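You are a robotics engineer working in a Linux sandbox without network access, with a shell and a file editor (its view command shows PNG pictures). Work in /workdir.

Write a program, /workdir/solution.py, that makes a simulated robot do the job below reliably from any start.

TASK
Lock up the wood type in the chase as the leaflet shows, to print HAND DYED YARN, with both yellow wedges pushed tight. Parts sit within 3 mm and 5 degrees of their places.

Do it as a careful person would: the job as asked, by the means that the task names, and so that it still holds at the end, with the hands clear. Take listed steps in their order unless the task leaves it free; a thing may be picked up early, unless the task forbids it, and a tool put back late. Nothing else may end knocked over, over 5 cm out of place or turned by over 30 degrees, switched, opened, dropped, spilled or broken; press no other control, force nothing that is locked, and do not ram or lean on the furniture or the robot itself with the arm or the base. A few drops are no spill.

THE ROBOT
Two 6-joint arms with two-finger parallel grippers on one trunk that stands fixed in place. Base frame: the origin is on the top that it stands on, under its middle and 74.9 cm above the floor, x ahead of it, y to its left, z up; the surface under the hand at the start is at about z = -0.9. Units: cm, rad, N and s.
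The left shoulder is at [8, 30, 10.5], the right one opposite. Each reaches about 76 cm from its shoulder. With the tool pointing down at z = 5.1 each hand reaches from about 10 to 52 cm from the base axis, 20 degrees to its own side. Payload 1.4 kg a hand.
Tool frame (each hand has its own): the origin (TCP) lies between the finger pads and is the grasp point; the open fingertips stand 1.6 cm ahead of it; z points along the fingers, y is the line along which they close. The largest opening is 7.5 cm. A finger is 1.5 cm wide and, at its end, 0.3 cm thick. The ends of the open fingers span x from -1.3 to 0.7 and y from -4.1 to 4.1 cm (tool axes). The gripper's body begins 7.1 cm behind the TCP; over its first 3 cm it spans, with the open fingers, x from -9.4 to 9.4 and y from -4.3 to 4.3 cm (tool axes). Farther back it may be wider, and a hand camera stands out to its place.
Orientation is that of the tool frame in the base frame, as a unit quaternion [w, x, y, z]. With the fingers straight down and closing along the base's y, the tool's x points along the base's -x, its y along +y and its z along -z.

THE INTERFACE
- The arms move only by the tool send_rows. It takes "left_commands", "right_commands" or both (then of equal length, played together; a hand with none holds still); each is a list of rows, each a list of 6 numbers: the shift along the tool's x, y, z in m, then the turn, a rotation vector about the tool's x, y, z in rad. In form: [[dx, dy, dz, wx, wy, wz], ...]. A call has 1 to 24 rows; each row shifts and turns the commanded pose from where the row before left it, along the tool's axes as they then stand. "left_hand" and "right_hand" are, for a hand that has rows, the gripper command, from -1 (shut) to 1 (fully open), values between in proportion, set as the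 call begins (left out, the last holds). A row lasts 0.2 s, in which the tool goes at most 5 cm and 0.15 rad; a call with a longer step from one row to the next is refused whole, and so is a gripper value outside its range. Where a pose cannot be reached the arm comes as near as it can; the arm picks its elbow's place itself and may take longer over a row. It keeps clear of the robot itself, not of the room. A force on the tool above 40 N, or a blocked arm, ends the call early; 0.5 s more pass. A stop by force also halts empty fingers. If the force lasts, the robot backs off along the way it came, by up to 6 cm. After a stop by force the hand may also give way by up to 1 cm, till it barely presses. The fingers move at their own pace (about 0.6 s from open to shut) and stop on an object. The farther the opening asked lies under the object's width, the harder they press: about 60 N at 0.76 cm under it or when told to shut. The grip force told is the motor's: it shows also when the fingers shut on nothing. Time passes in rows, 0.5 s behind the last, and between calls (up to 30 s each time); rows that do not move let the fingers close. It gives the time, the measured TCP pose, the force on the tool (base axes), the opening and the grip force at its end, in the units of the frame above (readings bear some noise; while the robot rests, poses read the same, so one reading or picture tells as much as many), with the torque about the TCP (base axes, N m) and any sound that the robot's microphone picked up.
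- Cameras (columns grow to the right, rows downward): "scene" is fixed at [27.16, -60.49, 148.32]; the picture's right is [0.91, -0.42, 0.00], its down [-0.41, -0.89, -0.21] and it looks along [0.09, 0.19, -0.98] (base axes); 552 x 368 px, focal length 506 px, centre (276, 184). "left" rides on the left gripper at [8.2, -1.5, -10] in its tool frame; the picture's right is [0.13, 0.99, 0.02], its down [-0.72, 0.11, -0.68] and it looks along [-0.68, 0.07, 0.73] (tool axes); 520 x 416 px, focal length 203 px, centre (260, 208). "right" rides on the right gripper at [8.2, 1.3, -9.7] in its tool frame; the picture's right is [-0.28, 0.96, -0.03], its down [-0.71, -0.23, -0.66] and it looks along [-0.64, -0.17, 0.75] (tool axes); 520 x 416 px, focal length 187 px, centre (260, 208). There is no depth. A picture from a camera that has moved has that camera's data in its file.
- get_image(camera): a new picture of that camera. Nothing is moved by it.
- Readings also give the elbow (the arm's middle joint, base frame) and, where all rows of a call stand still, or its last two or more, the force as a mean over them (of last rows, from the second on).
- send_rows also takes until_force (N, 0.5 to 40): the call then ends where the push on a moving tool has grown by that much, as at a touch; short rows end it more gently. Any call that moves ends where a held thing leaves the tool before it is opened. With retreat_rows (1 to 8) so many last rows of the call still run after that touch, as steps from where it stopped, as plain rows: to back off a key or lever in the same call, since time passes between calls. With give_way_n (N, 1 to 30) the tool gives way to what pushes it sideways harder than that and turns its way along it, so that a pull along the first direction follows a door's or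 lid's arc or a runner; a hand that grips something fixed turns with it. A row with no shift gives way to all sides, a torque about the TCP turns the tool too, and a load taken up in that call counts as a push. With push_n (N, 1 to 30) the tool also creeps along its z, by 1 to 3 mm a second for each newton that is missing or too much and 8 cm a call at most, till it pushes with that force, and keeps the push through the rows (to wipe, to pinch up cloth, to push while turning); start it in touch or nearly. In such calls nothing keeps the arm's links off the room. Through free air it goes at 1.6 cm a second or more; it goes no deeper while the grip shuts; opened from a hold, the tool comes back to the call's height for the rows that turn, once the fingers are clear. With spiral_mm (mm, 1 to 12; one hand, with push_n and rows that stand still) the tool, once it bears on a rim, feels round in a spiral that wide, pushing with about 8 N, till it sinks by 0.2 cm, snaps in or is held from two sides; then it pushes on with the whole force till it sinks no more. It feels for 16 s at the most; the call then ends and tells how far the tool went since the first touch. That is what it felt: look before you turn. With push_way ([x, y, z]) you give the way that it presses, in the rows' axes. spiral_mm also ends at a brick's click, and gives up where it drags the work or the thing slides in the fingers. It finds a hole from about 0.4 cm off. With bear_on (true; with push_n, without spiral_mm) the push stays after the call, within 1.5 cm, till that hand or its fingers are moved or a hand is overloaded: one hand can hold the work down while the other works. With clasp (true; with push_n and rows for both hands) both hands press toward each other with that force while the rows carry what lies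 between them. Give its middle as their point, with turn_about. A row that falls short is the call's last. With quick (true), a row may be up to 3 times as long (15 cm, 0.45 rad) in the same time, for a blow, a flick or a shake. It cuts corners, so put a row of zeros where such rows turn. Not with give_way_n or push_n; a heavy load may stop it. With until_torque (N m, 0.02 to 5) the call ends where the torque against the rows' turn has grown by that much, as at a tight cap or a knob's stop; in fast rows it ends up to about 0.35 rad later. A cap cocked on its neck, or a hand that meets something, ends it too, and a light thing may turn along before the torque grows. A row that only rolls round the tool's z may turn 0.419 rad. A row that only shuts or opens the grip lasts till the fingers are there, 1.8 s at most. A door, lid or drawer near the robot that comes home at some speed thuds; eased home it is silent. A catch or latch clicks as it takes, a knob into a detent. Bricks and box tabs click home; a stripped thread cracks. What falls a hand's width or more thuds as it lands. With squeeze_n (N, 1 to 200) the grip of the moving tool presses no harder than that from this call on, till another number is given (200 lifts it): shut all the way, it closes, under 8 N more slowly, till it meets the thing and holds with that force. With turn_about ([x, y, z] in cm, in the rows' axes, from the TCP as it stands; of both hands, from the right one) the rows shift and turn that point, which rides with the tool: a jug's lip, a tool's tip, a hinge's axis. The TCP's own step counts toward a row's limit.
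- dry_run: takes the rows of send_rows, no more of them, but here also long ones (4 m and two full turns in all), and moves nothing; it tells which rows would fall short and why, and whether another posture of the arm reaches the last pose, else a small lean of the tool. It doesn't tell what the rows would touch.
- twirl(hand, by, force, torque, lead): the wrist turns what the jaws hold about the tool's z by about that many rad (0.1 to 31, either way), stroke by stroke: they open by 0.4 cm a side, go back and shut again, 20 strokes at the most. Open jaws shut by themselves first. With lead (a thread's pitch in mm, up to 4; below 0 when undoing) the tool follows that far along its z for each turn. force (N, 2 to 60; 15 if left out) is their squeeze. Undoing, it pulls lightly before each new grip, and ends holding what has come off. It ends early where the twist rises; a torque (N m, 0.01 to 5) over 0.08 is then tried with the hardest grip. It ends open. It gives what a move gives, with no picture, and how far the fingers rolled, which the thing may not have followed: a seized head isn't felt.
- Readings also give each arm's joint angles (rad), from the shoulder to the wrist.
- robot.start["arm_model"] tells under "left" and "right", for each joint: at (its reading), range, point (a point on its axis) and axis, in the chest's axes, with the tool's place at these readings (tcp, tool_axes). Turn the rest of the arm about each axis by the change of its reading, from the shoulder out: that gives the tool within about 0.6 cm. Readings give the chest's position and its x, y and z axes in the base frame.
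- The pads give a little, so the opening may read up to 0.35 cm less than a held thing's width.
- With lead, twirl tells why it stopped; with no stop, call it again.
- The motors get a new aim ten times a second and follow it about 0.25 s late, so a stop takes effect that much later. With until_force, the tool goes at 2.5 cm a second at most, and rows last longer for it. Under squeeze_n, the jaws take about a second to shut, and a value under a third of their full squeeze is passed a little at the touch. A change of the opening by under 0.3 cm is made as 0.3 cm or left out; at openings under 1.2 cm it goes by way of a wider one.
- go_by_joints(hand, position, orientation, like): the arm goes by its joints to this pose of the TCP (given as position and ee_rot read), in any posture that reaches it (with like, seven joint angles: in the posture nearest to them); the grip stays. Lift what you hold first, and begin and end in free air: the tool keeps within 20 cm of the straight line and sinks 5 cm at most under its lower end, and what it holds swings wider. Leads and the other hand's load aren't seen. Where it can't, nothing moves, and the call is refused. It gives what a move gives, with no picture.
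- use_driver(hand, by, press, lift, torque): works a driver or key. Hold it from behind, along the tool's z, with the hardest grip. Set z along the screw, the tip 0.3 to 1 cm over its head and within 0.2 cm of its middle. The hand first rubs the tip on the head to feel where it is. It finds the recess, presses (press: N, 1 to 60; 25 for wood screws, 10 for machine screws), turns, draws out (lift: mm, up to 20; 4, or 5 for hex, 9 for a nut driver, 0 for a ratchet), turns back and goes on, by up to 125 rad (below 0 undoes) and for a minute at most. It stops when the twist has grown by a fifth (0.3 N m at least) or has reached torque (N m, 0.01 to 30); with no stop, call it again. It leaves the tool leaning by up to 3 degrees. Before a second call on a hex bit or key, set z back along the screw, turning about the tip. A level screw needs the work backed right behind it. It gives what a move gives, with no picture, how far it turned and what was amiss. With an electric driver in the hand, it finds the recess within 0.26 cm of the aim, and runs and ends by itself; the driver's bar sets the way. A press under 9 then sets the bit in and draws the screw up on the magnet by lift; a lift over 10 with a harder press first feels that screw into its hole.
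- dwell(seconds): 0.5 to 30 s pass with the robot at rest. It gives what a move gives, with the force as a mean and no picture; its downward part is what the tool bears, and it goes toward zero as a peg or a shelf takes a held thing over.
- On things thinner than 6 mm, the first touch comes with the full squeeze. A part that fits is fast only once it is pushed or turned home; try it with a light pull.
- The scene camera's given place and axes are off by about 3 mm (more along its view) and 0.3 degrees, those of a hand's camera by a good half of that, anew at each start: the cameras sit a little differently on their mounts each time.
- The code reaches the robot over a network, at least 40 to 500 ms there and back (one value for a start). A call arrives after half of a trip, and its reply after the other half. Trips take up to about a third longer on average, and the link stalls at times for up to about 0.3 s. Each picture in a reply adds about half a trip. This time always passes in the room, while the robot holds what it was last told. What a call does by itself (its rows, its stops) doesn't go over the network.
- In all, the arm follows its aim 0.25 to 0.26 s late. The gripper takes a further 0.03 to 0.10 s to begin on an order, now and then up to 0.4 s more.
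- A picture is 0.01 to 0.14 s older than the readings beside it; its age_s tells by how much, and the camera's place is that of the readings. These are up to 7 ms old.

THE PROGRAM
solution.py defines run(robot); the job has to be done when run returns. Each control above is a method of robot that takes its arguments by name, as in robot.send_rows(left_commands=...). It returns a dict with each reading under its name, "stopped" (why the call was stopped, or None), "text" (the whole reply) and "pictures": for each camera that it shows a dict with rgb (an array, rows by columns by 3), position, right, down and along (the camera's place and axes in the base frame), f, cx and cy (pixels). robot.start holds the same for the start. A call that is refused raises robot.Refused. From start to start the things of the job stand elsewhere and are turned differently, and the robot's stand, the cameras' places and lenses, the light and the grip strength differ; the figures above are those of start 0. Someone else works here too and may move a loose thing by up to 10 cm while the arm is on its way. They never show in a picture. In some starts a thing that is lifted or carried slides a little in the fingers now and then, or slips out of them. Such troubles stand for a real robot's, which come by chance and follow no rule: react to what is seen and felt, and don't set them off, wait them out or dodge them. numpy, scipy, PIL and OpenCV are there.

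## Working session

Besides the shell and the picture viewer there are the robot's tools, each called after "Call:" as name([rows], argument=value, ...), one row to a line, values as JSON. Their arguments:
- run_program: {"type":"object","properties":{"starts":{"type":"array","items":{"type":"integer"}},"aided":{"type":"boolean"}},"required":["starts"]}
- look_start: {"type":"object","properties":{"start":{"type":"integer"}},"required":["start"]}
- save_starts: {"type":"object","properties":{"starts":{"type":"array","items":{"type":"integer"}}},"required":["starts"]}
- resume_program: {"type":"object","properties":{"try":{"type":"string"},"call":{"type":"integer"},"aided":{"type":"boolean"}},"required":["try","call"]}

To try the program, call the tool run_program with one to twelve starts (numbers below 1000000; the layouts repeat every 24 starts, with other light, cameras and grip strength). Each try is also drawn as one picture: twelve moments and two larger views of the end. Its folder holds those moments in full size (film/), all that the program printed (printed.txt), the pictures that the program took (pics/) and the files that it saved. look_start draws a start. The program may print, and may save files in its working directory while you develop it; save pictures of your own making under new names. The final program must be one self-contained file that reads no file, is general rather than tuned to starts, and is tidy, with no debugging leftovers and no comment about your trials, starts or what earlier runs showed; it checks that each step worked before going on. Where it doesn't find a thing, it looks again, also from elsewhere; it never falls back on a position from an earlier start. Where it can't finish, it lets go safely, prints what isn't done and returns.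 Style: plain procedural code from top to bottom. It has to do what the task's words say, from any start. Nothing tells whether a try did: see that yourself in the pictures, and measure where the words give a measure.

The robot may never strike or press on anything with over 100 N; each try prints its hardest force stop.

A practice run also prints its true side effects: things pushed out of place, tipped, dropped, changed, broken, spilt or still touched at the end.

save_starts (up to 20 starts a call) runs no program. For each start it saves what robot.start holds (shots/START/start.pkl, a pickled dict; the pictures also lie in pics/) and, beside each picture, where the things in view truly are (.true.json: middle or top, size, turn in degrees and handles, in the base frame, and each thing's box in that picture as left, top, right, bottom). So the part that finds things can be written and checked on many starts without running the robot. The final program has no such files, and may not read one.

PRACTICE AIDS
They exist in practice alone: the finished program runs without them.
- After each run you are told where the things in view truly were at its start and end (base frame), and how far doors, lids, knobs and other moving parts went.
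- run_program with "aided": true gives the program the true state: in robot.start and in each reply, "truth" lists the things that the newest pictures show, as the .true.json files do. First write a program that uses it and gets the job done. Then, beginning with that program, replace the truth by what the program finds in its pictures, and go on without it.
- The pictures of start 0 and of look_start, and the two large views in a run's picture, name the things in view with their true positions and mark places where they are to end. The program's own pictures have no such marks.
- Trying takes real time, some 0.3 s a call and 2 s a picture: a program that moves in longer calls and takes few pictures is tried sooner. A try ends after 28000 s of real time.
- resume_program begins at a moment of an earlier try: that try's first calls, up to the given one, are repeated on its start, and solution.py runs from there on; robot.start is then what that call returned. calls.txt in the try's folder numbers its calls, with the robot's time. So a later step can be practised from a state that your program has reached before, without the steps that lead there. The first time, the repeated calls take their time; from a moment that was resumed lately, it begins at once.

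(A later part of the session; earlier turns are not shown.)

View /workdir/v/a.png

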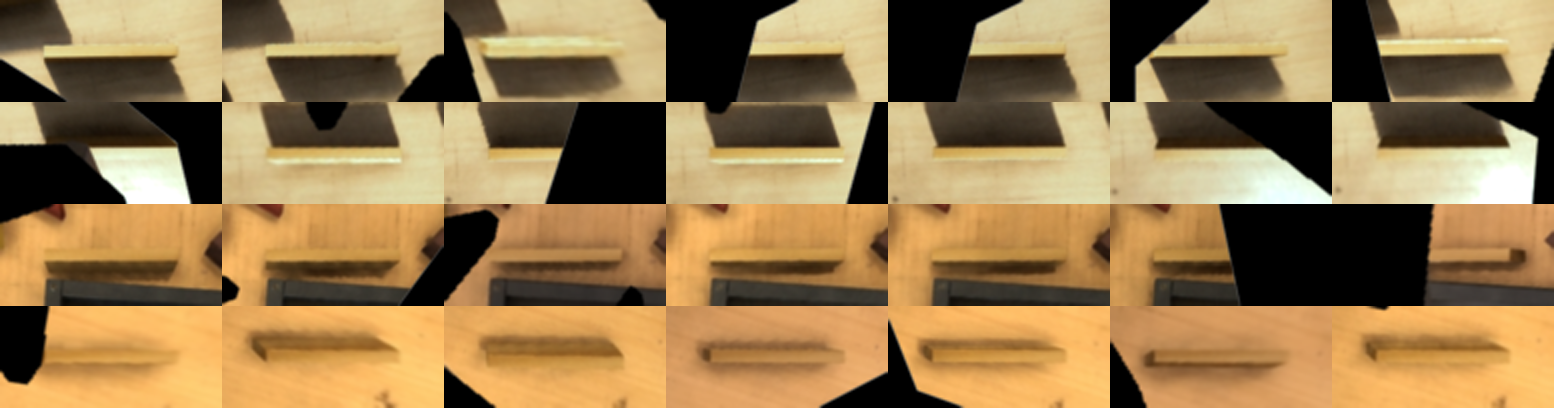

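```bash
cd /workdir && ls && wc -l src/*.py && cat src/p7_survey.py
```

```text
cache
dev
mont.py
pics
runs
shots
solution.py
src
src_021
src_024
start0
up.py
v
   119 src/p1_geometry.py
   134 src/p2_parts.py
   141 src/p3_state.py
   164 src/p4_sight.py
   204 src/p5_track.py
   318 src/p6_motion.py
   514 src/p7_survey.py
   385 src/p8_carry.py
   257 src/p8z_fallen.py
   450 src/p9_forme.py
  2686 total


# ---------------------------------------------------------------- finding the leaflet and the chase

def leaflet_pairs(margin):
    """Pairs of points on and beside the leaflet, of which the first is the whiter."""
    panels = [(u, v) for u in (0.135, 0.375, 0.615, 0.855) for v in (0.43, 0.725)] + [(0.255, 0.16), (0.735, 0.16)] * 2
    pairs = [[(u + side, v), (u, v)] for u, v in panels for side in (0.105, -0.105)]
    du, dv = margin / LEAFLET_WIDTH, margin / LEAFLET_HEIGHT
    pairs += [[(t, dv), (t, -dv)] for t in np.linspace(0.05, 0.95, 10)]
    for t in np.linspace(0.05, 0.95, 5):
        pairs += [[(du, t), (-du, t)], [(1 - du, t), (1 + du, t)], [(0.5 + t / 2, 1 - dv), (0.5 + t / 2, 1 + dv)]]
    u, v = np.reshape(pairs, (-1, 2)).T
    return apply(spin(0, -LEAFLET_LEAN), np.c_[(u - 0.5) * LEAFLET_WIDTH, 0 * u, v * LEAFLET_HEIGHT])


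def chase_pairs(margin):
    """Pairs of points beside and on the chase, of which the first is the brighter."""
    pairs = []
    for edge in edge_points(rectangle(*OUTSIDE), 2.5, 0, 0, 0, 0):
        pairs += [[edge[:2] + margin * edge[2:4], edge[:2] - depth * edge[2:4]] for depth in (margin, 5)]
    pairs += [[(x, 10.2), (x + 7 * np.sign(x), 10.2)] for x in (-2.6, -2.2, -1.3, -0.5, 0.5, 1.3, 2.2, 2.6)]
    return np.c_[np.reshape(pairs, (-1, 2)), np.full(2 * len(pairs), 1.3)]


def soften(view):
    return Record(frame=camera_frame(view), f=view.f, centre=view.centre,
                  image=cv2.GaussianBlur(view.image, (0, 0), 1.3))


def pair_scores(views, channel, points, poses):
    """How clearly the pairs differ in one colour, for each pose (x, y, yaw, size)."""
    frames = shift(0, 0, job.x[LEVEL]) @ at_spot(poses) @ scaled(poses[:, 3])
    contrasts = sightings = 0
    for view in views:
        values = sample(view.image, pixels(view, inverse(view.frame) @ frames, points))
        bright, dark = values[:, ::2], values[:, 1::2]
        seen = np.minimum(bright[..., 3], dark[..., 3]) > 0.99
        contrasts = contrasts + seen * np.tanh((bright[..., channel] - dark[..., channel]) / 0.35)
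        sightings = sightings + seen
    return 2 * (contrasts / np.maximum(sightings, 1)).mean(1) / (1 + (sightings > 0).mean(1))


def refine_pose(views, channel, pairs, pose, margin):
    """Climbs to the pose at which the pairs differ most."""
    for step in (1, 1, 0.6, 0.6, 0.3, 0.3, 0.15, 0.1):
        poses = pose + lattice(*[[-1, 0, 1]] * 4) * [1, 1, 0.05, 0.04] * step
        poses[:, 3] = np.clip(poses[:, 3], 0.88, 1.14)
        pose = poses[pair_scores(views, channel, pairs(max(margin, step)), poses).argmax()]
    return pose


def likely_poses(views, channel, pairs, middle, reach, turn=360):
    """The poses round a middle at which the pairs differ most, and their scores."""
    best = []
    for yaw in np.radians(np.arange(0, turn, 7.5)):
        poses = lattice(middle[0] + spread(reach[0], 2), middle[1] + spread(reach[1], 2), [yaw], [0.97, 1.07])
        scores = pair_scores(views, channel, pairs(1.3), poses)
        best.append((scores.max(), poses[scores.argmax()]))
    best.sort(key=lambda entry: -entry[0])
    poses = np.array([refine_pose(views, channel, pairs, pose, 0.5) for _, pose in best[:15]])
    return poses, pair_scores(views, channel, pairs(0.5), poses)


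def find_leaflet(scenes, close_views):
    """The leaflet's pose. As an arm may hide much of it, it also counts that the hands' cameras show it, and that it
    faces something like the chase."""
    poses, scores = likely_poses(scenes, 2, leaflet_pairs, (48, 0), (42, 74))
    scores = scores + 0.7 * pair_scores(close_views, 2, leaflet_pairs(2), poses)
    fronts = lattice(spread(12, 2), spread(12, 2), np.arange(0, 1.5, 0.13))
    aside = 0.03 * np.maximum(length(fronts[:, :2]) - 6, 0)
    for i, pose in enumerate(poses):
        chases = np.c_[spot_of(at_spot(pose) @ shift(0, -21) @ at_spot(fronts)), np.ones(len(fronts))]
        scores[i] += 0.7 * (pair_scores(scenes, 0, chase_pairs(1.3), chases) - aside).max()
    return poses[scores.argmax()]


FEET = [rectangle(7.4, 20.4) + [6, 30], rectangle(7.4, 20.4) + [6, -30], rectangle(9, 9)]


def set_fixtures(margin):
    """The solids that stay where they are: the leaflet with its prop, and the robot's feet."""
    width, height = LEAFLET_WIDTH * job.leaflet[3] + 3 * margin, LEAFLET_HEIGHT * job.leaflet[3] + 2 * margin
    depth = height * np.sin(LEAFLET_LEAN) + 1
    board = prism(rectangle(width, depth) + [0, depth / 2], -1, height * np.cos(LEAFLET_LEAN))
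    board[0] = [0, -np.cos(LEAFLET_LEAN), np.sin(LEAFLET_LEAN), -margin]
    feet = [prism(foot, -1, 2.1) for foot in FEET]
    job.fixtures = np.array([board @ inverse(shift(0, 0, job.x[LEVEL]) @ at_spot(job.leaflet))] + feet)


# ---------------------------------------------------------------- finding the parts

def mosaic(views, top):
    """The edges of several views on one level plane, and the frame of its first pixel."""
    nadirs = np.round(apply(inverse(table_frame()), np.array([view.frame[:3, 3] for view in views]))[:, :2]).astype(int)
    corner, side = nadirs.min(0) - 30, 60 * GRAIN + 1
    total = np.zeros((*(np.ptp(nadirs, axis=0)[::-1] * GRAIN + side), 3), np.float32)
    aside = np.linspace(-30, 30, side) ** 2
    for view, nadir in zip(views, nadirs):
        flat = flatten(view, table_frame() @ shift(*nadir), top, 30)
        height = flat.eye[2] - top
        weight = np.clip((view.f * height / (height ** 2 + aside + aside[:, None]) - 2.7) / 4, 0, 1)
        column, row = (nadir - nadirs.min(0)) * GRAIN
        total[row:row + side, column:column + side] += np.dstack([flat.field[..., 2:], flat.free]) * weight[..., None]
    return total[..., :2] / (total[..., 2:] + 0.1), table_frame() @ shift(*corner)


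def proposals(views, shapes, taken):
    """The frames at which the top face of one of the shapes fits, outside the taken outlines, best first."""
    fields = {}
    for top in {shape.top for shape in shapes}:
        field, frame = mosaic(views, top)
        for outline in taken:
            cv2.fillConvexPoly(field, np.round((grown(outline, 0.35) - frame[:2, 3])
                                               * GRAIN / job.x[SIZE]).astype(np.int32), 0)
        fields[top] = cv2.GaussianBlur(field, (0, 0), 0.8)
    radius = max(length(shape.outline).max() for shape in shapes)
    half = int(radius * GRAIN) + 1
    best, best_yaw = np.zeros((2, field.shape[0] - 2 * half, field.shape[1] - 2 * half), np.float32)
    for shape in shapes:
        edges = shape.edges[shape.edges[:, 5] > 0]
        doubled = (edges[:, 2] + 1j * edges[:, 3]) ** 2
        weights = 1 - (doubled * doubled.mean().conjugate()).real * (radius < 4)
        for yaw in np.linspace(0, shape.period, int(shape.period * radius / 0.55), endpoint=False):
            points, normals = (edges[:, [0, 2]] + 1j * edges[:, [1, 3]]).T * np.exp(1j * yaw)
            kernel = np.zeros((2 * half + 1, 2 * half + 1, 2), np.float32)
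            np.add.at(kernel, tuple(np.round(np.array([points.imag, points.real]) * GRAIN + half).astype(int)),
                      np.c_[(normals ** 2).real, (normals ** 2).imag] * weights[:, None] / weights.sum())
            scores = cv2.matchTemplate(fields[shape.top], kernel, cv2.TM_CCORR)
            best_yaw[scores > best] = yaw
            best = np.maximum(best, scores)
    rows, columns = np.nonzero((best == cv2.dilate(best, np.ones((21, 21)))) & (best > 0.14))
    spots = np.c_[(columns + half) / GRAIN, (rows + half) / GRAIN, best_yaw[rows, columns]]
    return frame @ at_spot(spots[np.argsort(-best[rows, columns])[:300]])


def mean_colour(view, to_camera, points, unshaded=False):
    values = sample(view.image, pixels(view, to_camera, points))
    weights = values[:, 3] * np.exp(3 * unshaded * values[:, 0])
    return weights @ values[:, :3] / (weights.sum() + 1e-9)


def tint_misfit(kind, colour, around):
    low, high = TINTS["letter" if kind in LETTERS else kind.split()[0]]
    tint = np.r_[colour[0], -np.diff(colour), (colour - around) @ [[1, 1], [0, 0], [0, -1]]]
    return min(0.7 * abs(tint - np.clip(tint, low, high)).sum(),
               0.02 if colour[2] > -0.1 else 0.08 if colour[1] > -0.1 else 0.25)


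def oddness(kind, spot):
    """What speaks against a find: lying far from the chase, or being a block when all letters are known."""
    far = length(spot[:2] - job.middle) - 48
    return 0.015 * max(far, 0) + 0.1 * ("block" in kind and sum(thing.kind in LETTERS for thing in job.things) >= 14)


def close_ups(views, frame, shape):
    """The views that show the surroundings of a frame, flattened, latest first."""
    flats = []
    for view in views[::-1]:
        grain = sharpness(view, frame)
        if grain > 3 and sample(view.image, pixels(view, inverse(view.frame) @ frame, shape.face))[:, 3].mean() > 0.45:
            flat = flatten(view, frame, shape.top, abs(shape.outline).max(0) + 5)
            flat.view, flat.weight = view, min(grain / 4 - 0.6, 1.3)
            flats.append(flat)
    return flats[:3] + sorted(flats[3:], key=lambda flat: -flat.weight)[:4]


def second_opinion(flat, kind, spot, score):
    """What to add to a match's score. A stick's edges end, unlike those of the table or of a patch of light.
    A letter stands on a block, which is yellower than its face."""
    shape = SHAPES[kind]
    if kind in FAMILIES[1]:
        return min(0.65 * score - match_scores(flat, shape, spot_of(at_spot(spot) @ shift([-6, 6])))[0].max(), 0)
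    if kind not in LETTERS:
        return 0
    sides = np.repeat([0.22, -0.22], len(shape.edges))
    edges = np.tile(shape.edges, (2, 1))
    points = apply(at_spot(spot), np.c_[edges[:, :2] + sides[:, None] * edges[:, 2:4], 0 * sides])
    yellow = sample(flat.image, points[:, :2] * GRAIN + flat.half) @ [1, 0, -1, 0]
    block = match_scores(flat, shape.block, spot[None])[0][0]
    return 0.15 * min(unit(yellow - yellow.mean()) @ unit(sides) - 0.5, 0.25) + 0.3 * min(block - 0.35, 0.1)


def evidence(flats, kind, spot):
    """How well all the close-ups, and the latest alone, show a part near a spot."""
    shape, frame, results = SHAPES[kind], flats[0].frame, []
    ring = np.c_[shape.edges[:, :2] + 2 * shape.edges[:, 2:4], np.ones(len(shape.edges))]
    for flat in flats:
        found, score, share = best_match(flat, shape, spot[None],
                                         edges_in_view(flat.view, shape, frame @ at_spot(spot))[1])
        to_camera = inverse(flat.view.frame) @ frame @ at_spot(found)
        results.append([max(2 * share - 0.9, 0) * flat.weight, score + second_opinion(flat, kind, found, score), *found,
                        *mean_colour(flat.view, to_camera, shape.face),
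                        *mean_colour(flat.view, to_camera, ring, kind == "dark taper")])
    weights, values = np.array(results)[:, 0] + 1e-9, np.array(results)[:, 1:]
    finds = []
    for shares in (weights, np.clip(2.2 - np.cumsum(weights) + weights, 0, weights)):
        weight, mean = shares.sum(), shares @ values / shares.sum()
        spot = spot_of(frame @ at_spot(mean[1:4]))
        score = mean[0] * weight / (weight + 0.05) - tint_misfit(kind, mean[4:7], mean[7:]) - oddness(kind, spot)
        finds.append(Record(kind=kind, spot=spot, weight=weight, score=score))
    return finds


def identify(flats, kinds):
    """Which of the kinds the close-ups show best, and by how much it leads the next kind or way round. The latest
    close-ups alone may decide, as the part may be new there."""
    guesses = []
    for kind in kinds:
        shape = SHAPES[kind]
        radius = length(shape.outline).max()
        for turn in np.arange(0, shape.period - 1, np.pi if radius > 4 else np.pi / 2):
            wide = 1.5 if radius > 4 else 1
            spots = lattice(spread(0.24 * radius * wide, 0.33 * wide), spread(0.2 * radius, 0.28),
                            turn + spread(0.9 / radius * wide, 0.46 / radius))
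            total = sum(flat.weight * np.multiply(*match_scores(flat, shape, spots)) for flat in flats)
            guesses.append((total.max(), kind, spots[total.argmax()]))
    guesses.sort(key=lambda guess: -guess[0])
    always, lately = (sorted(finds, key=lambda find: -find.score)
                      for finds in zip(*(evidence(flats, kind, spot)
                                         for _, kind, spot in guesses[:5 + len(kinds) // 4])))
    best, *others = lately if lately[0].score * lately[0].weight / 2.2 - 0.15 > always[0].score else always
    rivals = [find.score for find in others if best.kind in NEEDED or find.kind in NEEDED]
    best.lead, best.outline = best.score - max(rivals, default=0), footprint(best.kind, best.spot)
    best.others = others
    return best


def footprint(kind, spot, margin=0):
    return apply(at_spot(spot), np.c_[grown(SHAPES[kind].outline * job.x[SIZE], margin), np.zeros(4)])[:, :2]


def overlap(first, second, share=0.2):
    """Whether more than a share of one of two four-sided outlines lies in the other."""
    if (first.min(0) > second.max(0)).any() or (second.min(0) > first.max(0)).any():
        return False
    u, v = lattice(*[np.linspace(0.04, 0.96, 13)] * 2).T
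    blend = np.c_[(1 - u) * (1 - v), u * (1 - v), u * v, (1 - u) * v]
    return any((((blend @ a)[:, None] - b) * outward(b) @ [1, 1] < 0).all(1).mean() > share
               for a, b in ((first, second), (second, first)))


def discover(views, kinds, known):
    """The parts of these kinds that the views show beside the known things, best first."""
    taken = [footprint(thing.kind, job.x[thing.slot[:3]]) for thing in known] + FEET + job.phantoms
    frames = proposals(views, [SHAPES[kind] for kind in kinds], taken)
    frames = [near for near in frames[distance_to(job.fixtures[0], frames[:, :3, 3]) > -0.5]
              if not any(overlap(footprint(kinds[0], spot_of(near)), other) for other in taken)]
    finds = [identify(flats, kinds) for near in frames[:min(8 + 2 * len(views), 45)]
             if (flats := close_ups(views, near, SHAPES[kinds[0]]))]
    kept = []
    for find in sorted(finds, key=lambda find: -find.score):
        if not any(overlap(find.outline, other) for other in taken):
            # the shadow or the side of another thing can pass for a part
            find.score -= 0.1 * any(overlap(footprint(find.kind, find.spot, 0.5), other, 0.01) for other in taken)
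            taken += [find.outline] * int(find.score > 0.4)
            kept.append(find)
    return sorted(kept, key=lambda find: -find.score)


def discover_letters(view):
    """Adds the letters that a view shows for the first time, or more clearly as another letter."""
    sure = [thing for thing in job.things if thing.kind not in LETTERS or thing.seen == job.looks and thing.score > 0.6]
    matches = []
    for find in discover([view], LETTERS, sure):
        rivals = [thing for thing in job.things if overlap(find.outline, footprint(thing.kind, job.x[thing.slot[:3]]))]
        if find.score > 0.48 and all(find.score > thing.score + 0.02 for thing in rivals):
            for thing in rivals:
                forget(thing)
            thing = new_thing(find.kind, find.spot, 4, find.score)
            matches.append((thing, shape_frame(thing)))
    view.frame = None
    correct(view, matches)
    view.frame = camera_frame(view)


def go_over(views):
    """Learns from views once more, with what is known by now."""
    now = [arm.q for arm in job.arms]
    for view in views:
        note_joints(view.arm, view.q)
        view.frame = None
        take_in(view)
    for arm, q in zip(job.arms, now):
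        note_joints(arm, q)


def upright_kind(thing):
    return thing.kind.split(" fallen")[0]


def lacking(kind):
    return NEEDED.count(kind) - sum(upright_kind(thing) == kind for thing in job.things)


def take_stock(views, families=FAMILIES, but=None):
    """Adds the things that the views show beside the known ones. Returns the finds that want a closer look."""
    doubtful = []
    for kinds in families:
        faint = []
        finds = discover(views, kinds, [thing for thing in job.things if thing is not but])
        for find in sorted(finds, key=lambda find: -find.score - ("taper" in find.kind) * 2 * min(find.lead, 0.1)):
            if "taper" in find.kind and lacking(find.kind) <= 0:  # the two tapers may look alike
                for other in find.others[::-1]:
                    if "taper" in other.kind and lacking(other.kind) > 0 and other.score > max(find.score - 0.15, 0.5):
                        find.kind, find.spot = other.kind, other.spot
            wanted = lacking(find.kind) > 0
            sure = find.score > 0.55 and find.weight > 1.2 and find.lead > 0.04
            if wanted:
                well_read = find.kind in LETTERS and len(views) > 22 and find.weight > 3 and find.lead > 0.05
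                enough = 0.38 if well_read else 0.45
            else:
                enough = 0.55 if find.kind in NEEDED else 0.37 if find.kind in LETTERS else 0.45
            if find.score > enough and find.weight > 0.4:
                lay(new_thing(find.kind, find.spot, 0.3, find.score), find.spot)
                doubtful += [find] * (not sure and (find.kind in NEEDED or find.kind[0] == "O"))
            elif find.score > (0.3 if wanted else 0.4):
                faint.append(find)
        doubtful += faint[:2 * sum(lacking(kind) for kind in kinds if lacking(kind) > 0)]
    return sorted(doubtful, key=lambda find: -find.score)


# ---------------------------------------------------------------- looking about

def random_postures():
    """Postures with the hand a little above the parts, to look from or to go by."""
    q = job.chance.uniform([-2.5, -0.6, 0.55, -1.3, -0.7, -1.95], [2.5, 1.5, 2.7, 0.45, 0.7, 1.95], (100000, 6))
    q[:, 3] += np.pi - q[:, 1] - q[:, 2]
    q = q[slack(q) > 0.05]
    hands = links(job.arms[0], q)[3][:, :3, 3]
    far = length(hands[:, :2] - job.arms[0].base[:2, 3]) > 60
    return q[(hands[:, 2] > 9) & (hands[:, 2] < 28) & (far | (job.chance.random(len(q)) < 0.4))]


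def view_quality(arm, postures, points):
    """From 0 to about 1.5: how well the arm's camera would show each point from each posture."""
    cameras = true_links(arm, postures, job.x)[3] @ arm.mount
    free = sample(arm.window, pixels(arm.lens, inverse(cameras), points))[..., 0]
    rays = cameras[:, None, :3, 3] - points
    grain = arm.lens.f * rays[..., 2] / (rays ** 2).sum(-1)
    return free * np.interp(grain, [3.5, 7, 12], [0, 1, 1.5])


def look_from_best(choices):
    """Goes to the best posture that has a clear way and looks. choices holds (arm, postures, their worth)."""
    ranked = []
    for arm, postures, worth in choices:
        worth = (worth * (arm.side * postures[:, 0] > -1.5) * (1 if arm.at_work else 0.6)
                 / (1 + 0.08 * length(postures - arm.q)))
        best = np.argsort(-worth)[:400]
        points, radii = arm_balls(arm, true_links(arm, postures[best], job.x), 7.5)
        safe = (clearance(arm, postures[best], 7.5) > 2.5) & ((points[..., 2] - radii).min(1) > job.x[LEVEL] + 6.5)
        ranked += [(worth[i], arm, postures[i]) for i in best[safe] if worth[i] > 0]
    for _, arm, posture in sorted(ranked, key=lambda entry: -entry[0])[:18:3]:
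        try:
            travel(arm, posture, None if arm.held else 7.5)
            return look(arm)
        except Trouble:
            note("look failed")
            recover(arm)
    return None


def look_closely(spot, views=(), apart=8, side=(0, 0, 1)):
    """A close view of a spot, if there is one, from one side and so far apart from the given views."""
    target = np.r_[spot[:2], job.x[LEVEL] + 2]
    earlier = np.reshape([view.frame[:3, 3] for view in views], (-1, 3))
    choices = []
    for arm in job.arms:
        eyes = (links(arm, job.postures)[3] @ arm.mount)[:, :3, 3]
        quality = view_quality(arm, job.postures, target + lattice([-3, 0, 3], [-3, 0, 3], [0])).mean(1)
        facing = np.maximum(unit(eyes - target) @ side, 0) ** (3 - 2 * side[2])
        choices.append((arm, job.postures, quality * facing * cdist(eyes, earlier).min(1, initial=apart)))
    return look_from_best(choices)


def read_letter(thing, views):
    """Which letter the views show where a known one lies; None if they do not show that spot."""
    known, flats = job.things, close_ups(views, shape_frame(thing), thing.shape)
    job.things = [other for other in known if other is not thing]
    find = identify(flats, LETTERS) if flats else None
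    job.things = known
    return find


def contradicts(find, thing):
    if find is None or find.score < 0.4 or find.lead < 0.06 * (lacking(thing.kind) >= 0):
        return False
    return find.kind != thing.kind or abs(wrap(find.spot[2] - job.x[thing.slot[2]], thing.shape.period)) > 0.6


def read_again(thing):
    """Decides from several sides which letter a block bears, and which way round it lies."""
    views = []
    for _ in range(3):
        views += filter(None, [look_closely(job.x[thing.slot[:3]], views)])
    find = read_letter(thing, views)
    note("read again", thing.kind, job.x[thing.slot[:3]], find and (find.kind, find.spot, find.score, find.lead))
    if contradicts(find, thing):
        forget(thing)
        thing = new_thing(find.kind, find.spot, 0.3, find.score)
        lay(thing, find.spot)
    thing.certain = True


def scene_view(reply=None):
    """The scene camera's view, new or from a reply, with the arms left out."""
    view = new_view((reply or job.robot.get_image(camera="scene"))["pictures"]["scene"], None)
    free, to_camera = np.ones(view.image.shape[:2], np.uint8), inverse(view.frame)
    for arm in job.arms:
        points, radii = arm_balls(arm, links(arm, arm.q), arm.gap)
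        for middle, radius in zip(pixels(view, to_camera, points), view.f * radii / apply(to_camera, points)[:, 2]):
            cv2.circle(free, middle.round().astype(int).tolist(), int(abs(radius)) + 1, 0, -1)
    view.image[..., 3] = free
    return view


def sweep(middle, radius):
    """Yields view after view of the table round a middle, each of what is least seen so far. Places at which the
    scene camera shows something come first."""
    scene = scene_view()
    colours = scene.image[..., :3]
    busy = length(cv2.GaussianBlur(colours, (0, 0), 1.5) - cv2.GaussianBlur(colours, (0, 0), 5))
    ground = lattice(spread(radius, radius / 14), spread(radius, radius / 14), [0])
    ground = ground[length(ground) <= radius] + [*middle, job.x[LEVEL] + 2]
    behind = (apply(inverse(at_spot(job.leaflet)), ground)[:, 1] > 0) & (distance_to(job.fixtures[0], ground) < 1)
    ground = ground[~behind & (cdist(ground[:, :2], [arm.base[:2, 3] for arm in job.arms]).min(1) < 80)]
    busy = sample(cv2.dilate(busy, np.ones((15, 15)))[..., None], pixels(scene, inverse(scene.frame), ground))[:, 0]
    unseen = np.interp(busy, [0.1, 0.25], [0.15, 1]) / (1 + (length(ground[:, :2] - middle) / (0.85 * radius)) ** 8)
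    options = []
    for arm in job.arms:
        postures = job.postures[length(links(arm, job.postures)[3][:, :2, 3] - middle) < 45][:4000]
        options.append((arm, postures, view_quality(arm, postures, ground).clip(0, 1)))
    while view := look_from_best([(arm, postures, quality @ unseen) for arm, postures, quality in options]):
        unseen = unseen * (1 - 0.8 * view_quality(view.arm, view.q[None], ground)[0].clip(0, 1))
        yield view


def begin(robot):
    job.robot, job.chance, job.looks = robot, np.random.default_rng(0), 0
    job.x, job.cov, job.things = np.zeros(0), np.zeros((0, 0)), []
    job.steps, job.failed, job.phantoms, job.lost = leaflet_steps(), [], [], []
    new_states([-0.45, 1], [0.5, 0.05])
    job.arms = [new_arm("left", 1, robot.start), new_arm("right", -1, robot.start)]
    job.postures = random_postures()
    for arm in job.arms:
        arm.lens = new_view(robot.start["pictures"][arm.name], arm)
        arm.window = cv2.erode(arm.lens.image[..., 3], np.ones((31, 31)), borderValue=0)[..., None]


def label_score(views, pose):
    """How much redder than the wall beside it the chase's HEAD label would be."""
    frame = shift(0, 0, job.x[LEVEL]) @ at_spot(pose) @ scaled(pose[3])
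    points = lattice([WALL_TOP], 10.2 + spread(1, 0.5), [-2.8, -2, 2, 2.8, -8, -6, 6, 8])[:, ::-1]
    values = np.reshape([sample(view.image, pixels(view, inverse(view.frame) @ frame, points)) for view in views],
                        (-1, 5, 2, 4, 4))
    redness = np.median(values[..., 0] - values[..., 1], 3) @ [1, -1]
    seen = values[..., 3].min((1, 2, 3)) > 0.99
    return np.tanh(redness.max(1) / 0.25) @ seen / (seen.sum() + 1)


def find_chase(views, middle, reach):
    """The chase's spot."""
    poses, scores = likely_poses(views, 0, chase_pairs, middle, (reach, reach), 90)
    scores = scores - 0.01 * length(poses[:, :2] - middle[:2])
    poses = [refine_pose(views, 0, chase_pairs, poses[scores.argmax()] + [0, 0, k * np.pi / 2, 0], 0.5)
             for k in range(4)]
    return max(poses, key=lambda pose: label_score(views, pose))[:3]


def survey():
    """Finds the leaflet, so as to keep clear of it, then the chase and the parts."""
    scenes, close_views = [soften(scene_view(job.robot.start))], [soften(arm.lens) for arm in job.arms]
    job.leaflet = find_leaflet(scenes, close_views)
    set_fixtures(2)
    park_both()
    scenes.append(soften(scene_view()))
    job.leaflet = find_leaflet(scenes, close_views)
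    set_fixtures(2)
    front = (at_spot(job.leaflet) @ shift(0, -23))[:2, 3]
    middle = job.middle = find_chase(scenes, front, 20)[:2]
    note("leaflet", job.leaflet, "chase", middle)
    views, round_trip = [], sweep(middle, 55)
    for view in islice(round_trip, 20):
        views.append(view)
        discover_letters(view)
    for arm in job.arms:
        sight_fingers(arm, [arm.lens] + [view for view in views if view.arm is arm])
    go_over(views)
    soft = [soften(view) for view in views]
    job.leaflet = refine_pose(soft + scenes, 2, leaflet_pairs, job.leaflet, 0.4)
    set_fixtures(0.5)
    job.chase = new_thing("chase", find_chase(soft + scenes, front, 20), 0.3)
    job.middle = job.x[job.chase.slot[:2]]
    note("leaflet", job.leaflet, "chase", job.x[job.chase.slot[:3]], job.x[:2])
    checked = []
    for attempt in range(5):
        for thing in job.things:
            if thing is not job.chase:
                forget(thing)
        doubtful = [find for find in take_stock(views) if all(length((find.spot - spot)[:2]) > 3 for spot in checked)]
        note("stock", len(views), [k for k in set(NEEDED) if lacking(k)], [(f.kind, f.spot[:2].round(), round(f.score, 2), round(f.weight, 1), round(f.lead, 2)) for f in doubtful])
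        complete = all(lacking(kind) <= 0 for kind in NEEDED)
        go_over(views[-20:])
        if complete and not doubtful or attempt == 4:
            break
        for find in doubtful[:5]:
            checked.append(find.spot)
            for _ in range(2):
                views += filter(None, [look_closely(find.spot, views)])
        views += islice(round_trip, 0 if complete else 6)
    job.easy = easy_ground()
    job.ground = np.vstack([job.x[thing.slot[:2]] for thing in job.things] + FEET)
    note("things", *[f"{t.kind}:{t.score:.2f}" for t in job.things])
```

```bash
cd /workdir && cat dev/sv.py | head -60; cat dev/l12.py; cat dev/l15.py; sed -n 1,134p src/p2_parts.py
```

```text
exec(open('/workdir/dev/l3.py').read().split('def masked')[0])
np.set_printoptions(legacy='1.25')
def cached(s):
    run,n,x,D,T=pickle.load(open(f'/workdir/cache/sv/{s}.pkl','rb')); snapshot(run,n); job.x=x; V=[]
    for d in D:
        a=job.arms[d['arm']=='right']; a.gap=d['gap']; v=new_view(dict(f=d['f'],rgb=cv2.imdecode(d['rgb'],1),cx=d['centre'][0]+.5,cy=d['centre'][1]+.5),a); v.frame=d['frame']; v.q=d['q']; V.append(v)
    A=np.array([(job.x[t.slot[:2]],nearest(T,t.kind,job.x[t.slot[:3]])[1][:2]) for t in job.things if t.kind in NEEDED and length(nearest(T,t.kind,job.x[t.slot[:3]])[1][:2])<3])
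    fit=np.linalg.lstsq(np.c_[A[:,0],np.ones(len(A))],A[:,1],rcond=None)[0]
    T=[(k,sp+np.r_[np.r_[sp[:2],1]@fit,0]) for k,sp in T]
    T+=[(t.kind,job.x[t.slot[:3]]) for t in job.things if t.kind in NEEDED and sum(k==t.kind for k,_ in T)<NEEDED.count(t.kind) and length(nearest(T,t.kind,job.x[t.slot[:3]])[1][:2])>2]
    return V,T
# replay of a logged survey with the present code
exec(open('/workdir/dev/h.py').read())
import re
def replay(run,verbose=False):
    st,L=load(run); counts=[int(m) for m in re.findall(r'^\d+ stock (\d+)',open(f'runs/{run}/notes.txt').read(),re.M)]
    if not counts: return
    s=int(run.split('start')[1]); T,size,z=true_things(s,[dict(r=st)]+[l for l in L[:45] if 'r' in l]); begin(Stub(st))
    scenes, close_views = [soften(scene_view(st))], [soften(arm.lens) for arm in job.arms]
    for l in L:
        if l['name']=='get_image': scenes.append(soften(scene_view(dict(pictures=dict(scene=pic(l)))))); break
        if 'r' in l: take_readings(l['r'])
    job.leaflet = find_leaflet(scenes, close_views); set_fixtures(2); front = (at_spot(job.leaflet) @ shift(0, -23))[:2, 3]
    c0=find_chase(scenes, front, 20); job.middle=c0[:2]; trip=logged_views(L); views=[]
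    for view in islice(trip,20): take_in(view); views.append(view); discover_letters(view)
    for arm in job.arms: sight_fingers(arm, [arm.lens] + [view for view in views if view.arm is arm])
    go_over(views); soft = [soften(view) for view in views]; l0=job.leaflet
    job.leaflet = refine_pose(soft + scenes, 2, leaflet_pairs, job.leaflet, 0.4); set_fixtures(0.5)
    job.chase = new_thing("chase", find_chase(soft + scenes, front, 20), 0.3); c1=job.x[job.chase.slot[:3]].copy(); job.middle=c1[:2]; out=[]
    for n in counts:
        for view in islice(trip,n-len(views)): take_in(view); views.append(view)
        for thing in job.things:
            if thing is not job.chase: forget(thing)
        D=take_stock(views); found=[(t.kind,job.x[t.slot[:3]].copy(),t.score) for t in job.things]; go_over(views[-20:])
        wrong=[f'{k}@{sp[:2].round()}:{sc:.2f}' for k,sp,sc in found if k in NEEDED and k!='wedge' and (k!='red taper' or any(a==k for a,_ in T)) and (lambda r:r[0]!=k or length(r[1][:2])>3.5 or abs(r[1][2])>15)(nearest(T,k,sp))]
        out.append(f"[{n}: {' '.join(k for k in set(NEEDED) if lacking(k)>0)}{' WRONG '+' '.join(wrong) if wrong else ''} d{len(D)}]")
        if verbose: print(n,[(f.kind, f.spot[:2].round(), round(f.score, 2), round(f.weight, 1), round(f.lead, 2)) for f in D])
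    print(run,'leaf',job.leaflet-l0,'chase',nearest(T,'chase',c0)[1].round(1),(c1-job.x[job.chase.slot[:3]]),*out,flush=True); return views,T
if __name__=='__main__':
    np.set_printoptions(legacy='1.25')
    for run in sys.argv[1:]: replay(run,'V' in os.environ)
exec(open('/workdir/dev/sv.py').read())
ims=[]
for s in (84,1454):
    V,T=cached(s); job.things=[t for t in job.things if t.kind in LETTERS or t.kind=='chase']; kinds=FAMILIES[1]
    taken = [footprint(thing.kind, job.x[thing.slot[:3]]) for thing in job.things] + FEET
    frames = proposals(V, [SHAPES[kind] for kind in kinds], taken)
    frames = [near for near in frames[distance_to(job.fixtures[0], frames[:, :3, 3]) > -0.5] if not any(overlap(footprint(kinds[0], spot_of(near)), other) for other in taken)]
    for k,sp in T:
        if k!='strip': continue
        exact=shift(0,0,job.x[LEVEL])@at_spot(sp)@scaled(job.x[SIZE])
        for i,f in [(-1,exact)]+list(enumerate(frames)):
            d=spot_of(inverse(exact)@f); d[2]=wrap(d[2],np.pi)
            if abs(d[0])<8 and abs(d[1])<3:
                flats=close_ups(V,f,SHAPES['strip']); b=identify(flats,kinds); print(s,i,d,[(o.kind[0],round(o.score,2),spot_of(inverse(exact)@at_spot(o.spot))) for o in [b]+b.others[:2]])
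                if i<0: ims.append(np.hstack(([cv2.resize(rgbof(flatten(fl.view,fl.frame,STICK_TOP,[11,5])),None,fx=2,fy=2,interpolation=cv2.INTER_CUBIC) for fl in flats]*7)[:7]))
cv2.imwrite('v/a.png',np.vstack(ims)[...,::-1])


# ---------------------------------------------------------------- the parts, at nominal size

LETTER_WIDTH = dict(A=3.56, D=3.37, E=2.97, H=3.315, N=3.215, R=2.92, Y=3.77, S=2.95, O=3.55)
LETTER_LENGTH, LETTER_TOP, STICK_TOP, WALL_TOP, FLOOR = 4.19, 2.31, 1.78, 1.7, 0.52
STRIP_WIDTH = 1.256
OUTSIDE, INSIDE = np.array([20.40, 21.98]), np.array([17.07, 18.63])
HALF_TAPER = np.arctan(1 / 12)
LEAFLET_WIDTH, LEAFLET_HEIGHT, LEAFLET_LEAN = 42.0, 29.7, 0.54

# The mirrored glyphs as seen from above: x, y pairs in 0.1 mm, first the outline, then the hole.
GLYPHS = dict(
    A=[[-159, -197, -68, -197, -56, -146, 56, -146, 68, -197, 159, -197, 53, 197, -53, 197],
       [-29, -57, 29, -57, 0, 75]],
    D=[[154, 197, 154, -197, -16, -197, -82, -174, -130, -119, -154, -40, -154, 40, -130, 119, -82, 174, -16, 197],
       [47, 100, 47, -100, -12, -95, -40, -57, -47, 0, -40, 57, -12, 95]],
    E=[[-134, 197, 134, 197, 134, -197, -134, -197, -134, -103, 35, -103, 35, -44, -104, -44, -104, 48, 35, 48,
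        35, 105, -134, 105]],
    H=[[-151, 197, -50, 197, -50, 51, 50, 51, 50, 197, 151, 197, 151, -197, 50, -197, 50, -51, -50, -51, -50, -197,
        -151, -197]],
    N=[[-146, 197, -60, 197, -60, 16, 61, 197, 146, 197, 146, -197, 60, -197, 60, -16, -61, -197, -146, -197]],
    R=[[132, 197, 132, -197, 47, -197, 47, -62, 20, -62, -38, -197, -132, -197, -69, -34, -112, 14, -127, 76,
        -114, 140, -78, 181, -29, 197], [-31, 101, 42, 101, 42, 37, -31, 37]],
    Y=[[-169, 197, -64, 197, 0, 82, 64, 197, 169, 197, 51, -35, 51, -197, -51, -197, -51, -35]],
    S=[[-133, 61, -125, 123, -82, 173, -7, 197, 66, 184, 117, 139, 133, 72, 115, 8, 61, -37, -13, -62, -35, -98,
        28, -117, 47, -62, 127, -59, 118, -133, 73, -179, -5, -197, -79, -173, -123, -116, -127, -35, -89, 23,
        38, 82, 39, 108, -13, 112, -48, 64]],
    O=[[163, 0, 141, 99, 82, 171, 0, 197, -82, 171, -141, 99, -163, 0, -141, -99, -82, -171, 0, -197, 82, -171,
        141, -99], [58, 0, 41, 69, 0, 98, -41, 69, -58, 0, -41, -69, 0, -98, 41, -69]])


def edge_points(outline, step, z_facing, z_away, dark, doubt, hole=False):
    """Points along an outline that show as an edge. A row holds x, y, the outward normal, the edge's height
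    where that side faces the camera and where it faces away (NaN: unseen), how surely the inside is darker
    (below 0: brighter), and how far off it may show."""
    outline = np.array(outline, float).reshape(-1, 2)
    if (cv2.contourArea(outline.astype(np.float32), True) < 0) != hole:
        outline = outline[::-1]
    rows = []
    for a, b, normal in zip(outline, np.roll(outline, -1, 0), outward(outline)):
        count = max(round(length(b - a) / step), 1 if doubt < 0.1 else 4)
        rows += [[*(a + (b - a) * t), *normal, z_facing, z_away, dark, doubt]
                 for t in (np.arange(count) + 0.7) / (count + 0.4)]
    return np.array(rows)


def wire_frame(outline, top):
    """Points on the twelve edges of a block: for each its place, the edge's direction and the two faces' normals."""
    low, high, sides = (np.c_[xy, np.full(4, z)] for xy, z in ((outline, 0), (outline, top), (outward(outline), 0)))
    rows = []
    for i, j in zip(range(4), (1, 2, 3, 0)):
        for a, b, face in ((low[i], low[j], [0, 0, -1]), (high[i], high[j], [0, 0, 1]), (low[j], high[j], sides[j])):
            count = round(1.7 * length(b - a) ** 0.6)
            rows += [[a + (b - a) * t, unit(b - a), sides[i], face] for t in (np.arange(count) + 0.6) / (count + 0.2)]
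    return np.array(rows)


def block_shape(outline, top, period=2 * np.pi, dark=0.0):
    outline = np.array(outline, float)
    step = 1.0 if outline.max() > 4 else 0.4
    edges = np.vstack([edge_points(outline, step, 0, top, dark, 0.1),
                       edge_points(outline, (2 + 3 * min(dark, 0)) * step, top, np.nan, min(dark, 0), 0.15)])
    solid, face = prism(outline, 0, top), lattice(spread(8, step / 2), spread(3, step / 2), [top / 2])
    face = face[distance_to(solid, face) < -0.2] * [1, 1, 1.94]
    wires = wire_frame(outline, top)
    return Record(outline=outline, top=top, period=period, edges=edges,
                  solids=[solid], face=face, wires=wires, all_wires=wires)


def letter_shape(letter, size=1.0):
    shape = block_shape(size * rectangle(LETTER_WIDTH[letter], LETTER_LENGTH), size * LETTER_TOP,
                        np.pi if letter in "HNOS" else 2 * np.pi)
    lines = [np.float32(line).reshape(-1, 2) * size / 100 for line in GLYPHS[letter]]
    shape.edges = np.vstack([edge_points(line, 0.35, size * 2.15, shape.top, 0.2, 0.05, hole=i > 0)
                             for i, line in enumerate(lines)])
    shape.block = block_shape(shape.outline, size * 2.1)
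    x, y, across_x, across_y = shape.edges[::2, :4].T
    glyph = np.stack([np.c_[x, y, 0 * x + shape.top], np.c_[-across_y, across_x, 0 * x],
                      *[np.outer(x * 0 + 1, [0, 0, 1])] * 2], 1)
    shape.wires, shape.all_wires = shape.block.wires, np.vstack([shape.block.wires, glyph])
    shape.ink = np.tanh(np.min([[side * cv2.pointPolygonTest(line, point[:2], True) / 0.15 for point in shape.face]
                                for side, line in zip((1, -1), lines)], 0))
    return shape


def chase_shape():
    shape = block_shape(rectangle(*OUTSIDE), WALL_TOP)
    shape.edges = np.vstack([edge_points(shape.outline, 0.7, np.nan, WALL_TOP, 0.7, 0.1),
                             edge_points(shape.outline, 0.9, 0.4, np.nan, 0.7, 0.25),
                             edge_points(rectangle(6.8, 1.26) + [0, 10.17], 0.4, 1.78, 1.78, 0.7, 0.15, hole=True)])
    wall, middle = (OUTSIDE - INSIDE) / 2, (OUTSIDE + INSIDE) / 4
    shape.solids = [prism(shape.outline, 0, FLOOR)]
    for side in (1, -1):
        shape.solids += [prism(rectangle(wall[0], OUTSIDE[1]) + [side * middle[0], 0], 0, WALL_TOP),
                         prism(rectangle(OUTSIDE[0], wall[1]) + [0, side * middle[1]], 0, WALL_TOP)]
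    return shape


# The spare letters, O and S, may be of other sizes than the rest.
SHAPES = {letter: letter_shape(letter) for letter in GLYPHS}
SHAPES.update({f"{letter} of size {size}": letter_shape(letter, size)
               for letter in "OS" for size in (0.92, 1.07, 1.14)})
LETTERS = list(SHAPES)
SHAPES["chase"] = chase_shape()
SHAPES["strip"] = block_shape(rectangle(13.41, STRIP_WIDTH), STICK_TOP, np.pi, -0.3)
STRIP_ON_SIDE = "strip fallen on face 1"
SHAPES[STRIP_ON_SIDE] = block_shape(rectangle(STICK_TOP, 13.41), STRIP_WIDTH, np.pi, -0.3)
SHAPES["dark taper"] = block_shape([[-7.475, -1.553], [7.475, -1.553], [7.475, -0.94], [-7.475, 1.553]],
                                   STICK_TOP, dark=0.2)
SHAPES["red taper"] = block_shape([[-6.68, -1.475], [6.68, 0.752], [6.68, 1.475], [-6.68, 1.475]], STICK_TOP)
SHAPES["wedge"] = block_shape([[-2.15, -1.04], [2.15, -0.68], [2.15, 0.68], [-2.15, 1.04]], 2.08, dark=-0.15)
SHAPES["block on its face"] = block_shape(rectangle(3.3, LETTER_LENGTH), LETTER_TOP, np.pi)
SHAPES["block on its side"] = block_shape(rectangle(2.0, LETTER_LENGTH), 3.3, np.pi)
SHAPES["block on its end"] = block_shape(rectangle(3.3, 1.9), LETTER_LENGTH, np.pi)

# On the chase's dark floor only the top of the dark taper shows.
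DARK_IN_CHASE = block_shape(SHAPES["dark taper"].outline, STICK_TOP)
DARK_IN_CHASE.edges = edge_points(DARK_IN_CHASE.outline, 0.7, STICK_TOP, STICK_TOP, 0, 0.1)

# Mixtures of the logarithmic colours in which a part stands out from the chase's floor.
GLOW = {"wedge": [0, 1, -0.6], "strip": [1, 0, -0.6], "red taper": [1, 0, -0.6]}

# Bounds on a part's logarithmic colour: red, red - green, green - blue, and red and red - blue against the table's.
TINTS = {"letter": [[-9, 0, 0, -9, -9], [9, 0.48, 0.6, 9, 9]],
         "strip": [[-0.55, 0.12, 0.15, -0.12, -9], [9, 0.42, 0.7, 9, 9]],
         "dark": [[-9, 0.17, 0.05, -9, -9], [9, 0.5, 0.45, -0.3, 9]],
         "red": [[-0.9, 0.42, -9, -9, 0], [9, 9, 0.7, 9, 9]],
         "wedge": [[-0.55, -9, 0.5, -0.03, 0.08], [9, 0.35, 9, 9, 9]],
         "block": [[-0.7, 0.15, 0.3, -0.3, -0.05], [9, 0.5, 9, 9, 9]]}
LINES = ["DNAH", "DEYD", "NRAY"]  # the words, mirrored as type is
NEEDED = [*"".join(LINES), "strip", "strip", "dark taper", "red taper", "wedge", "wedge"]
FAMILIES = [LETTERS, ["strip", "dark taper", "red taper"],
            ["wedge", "block on its face", "block on its side", "block on its end"]]
```

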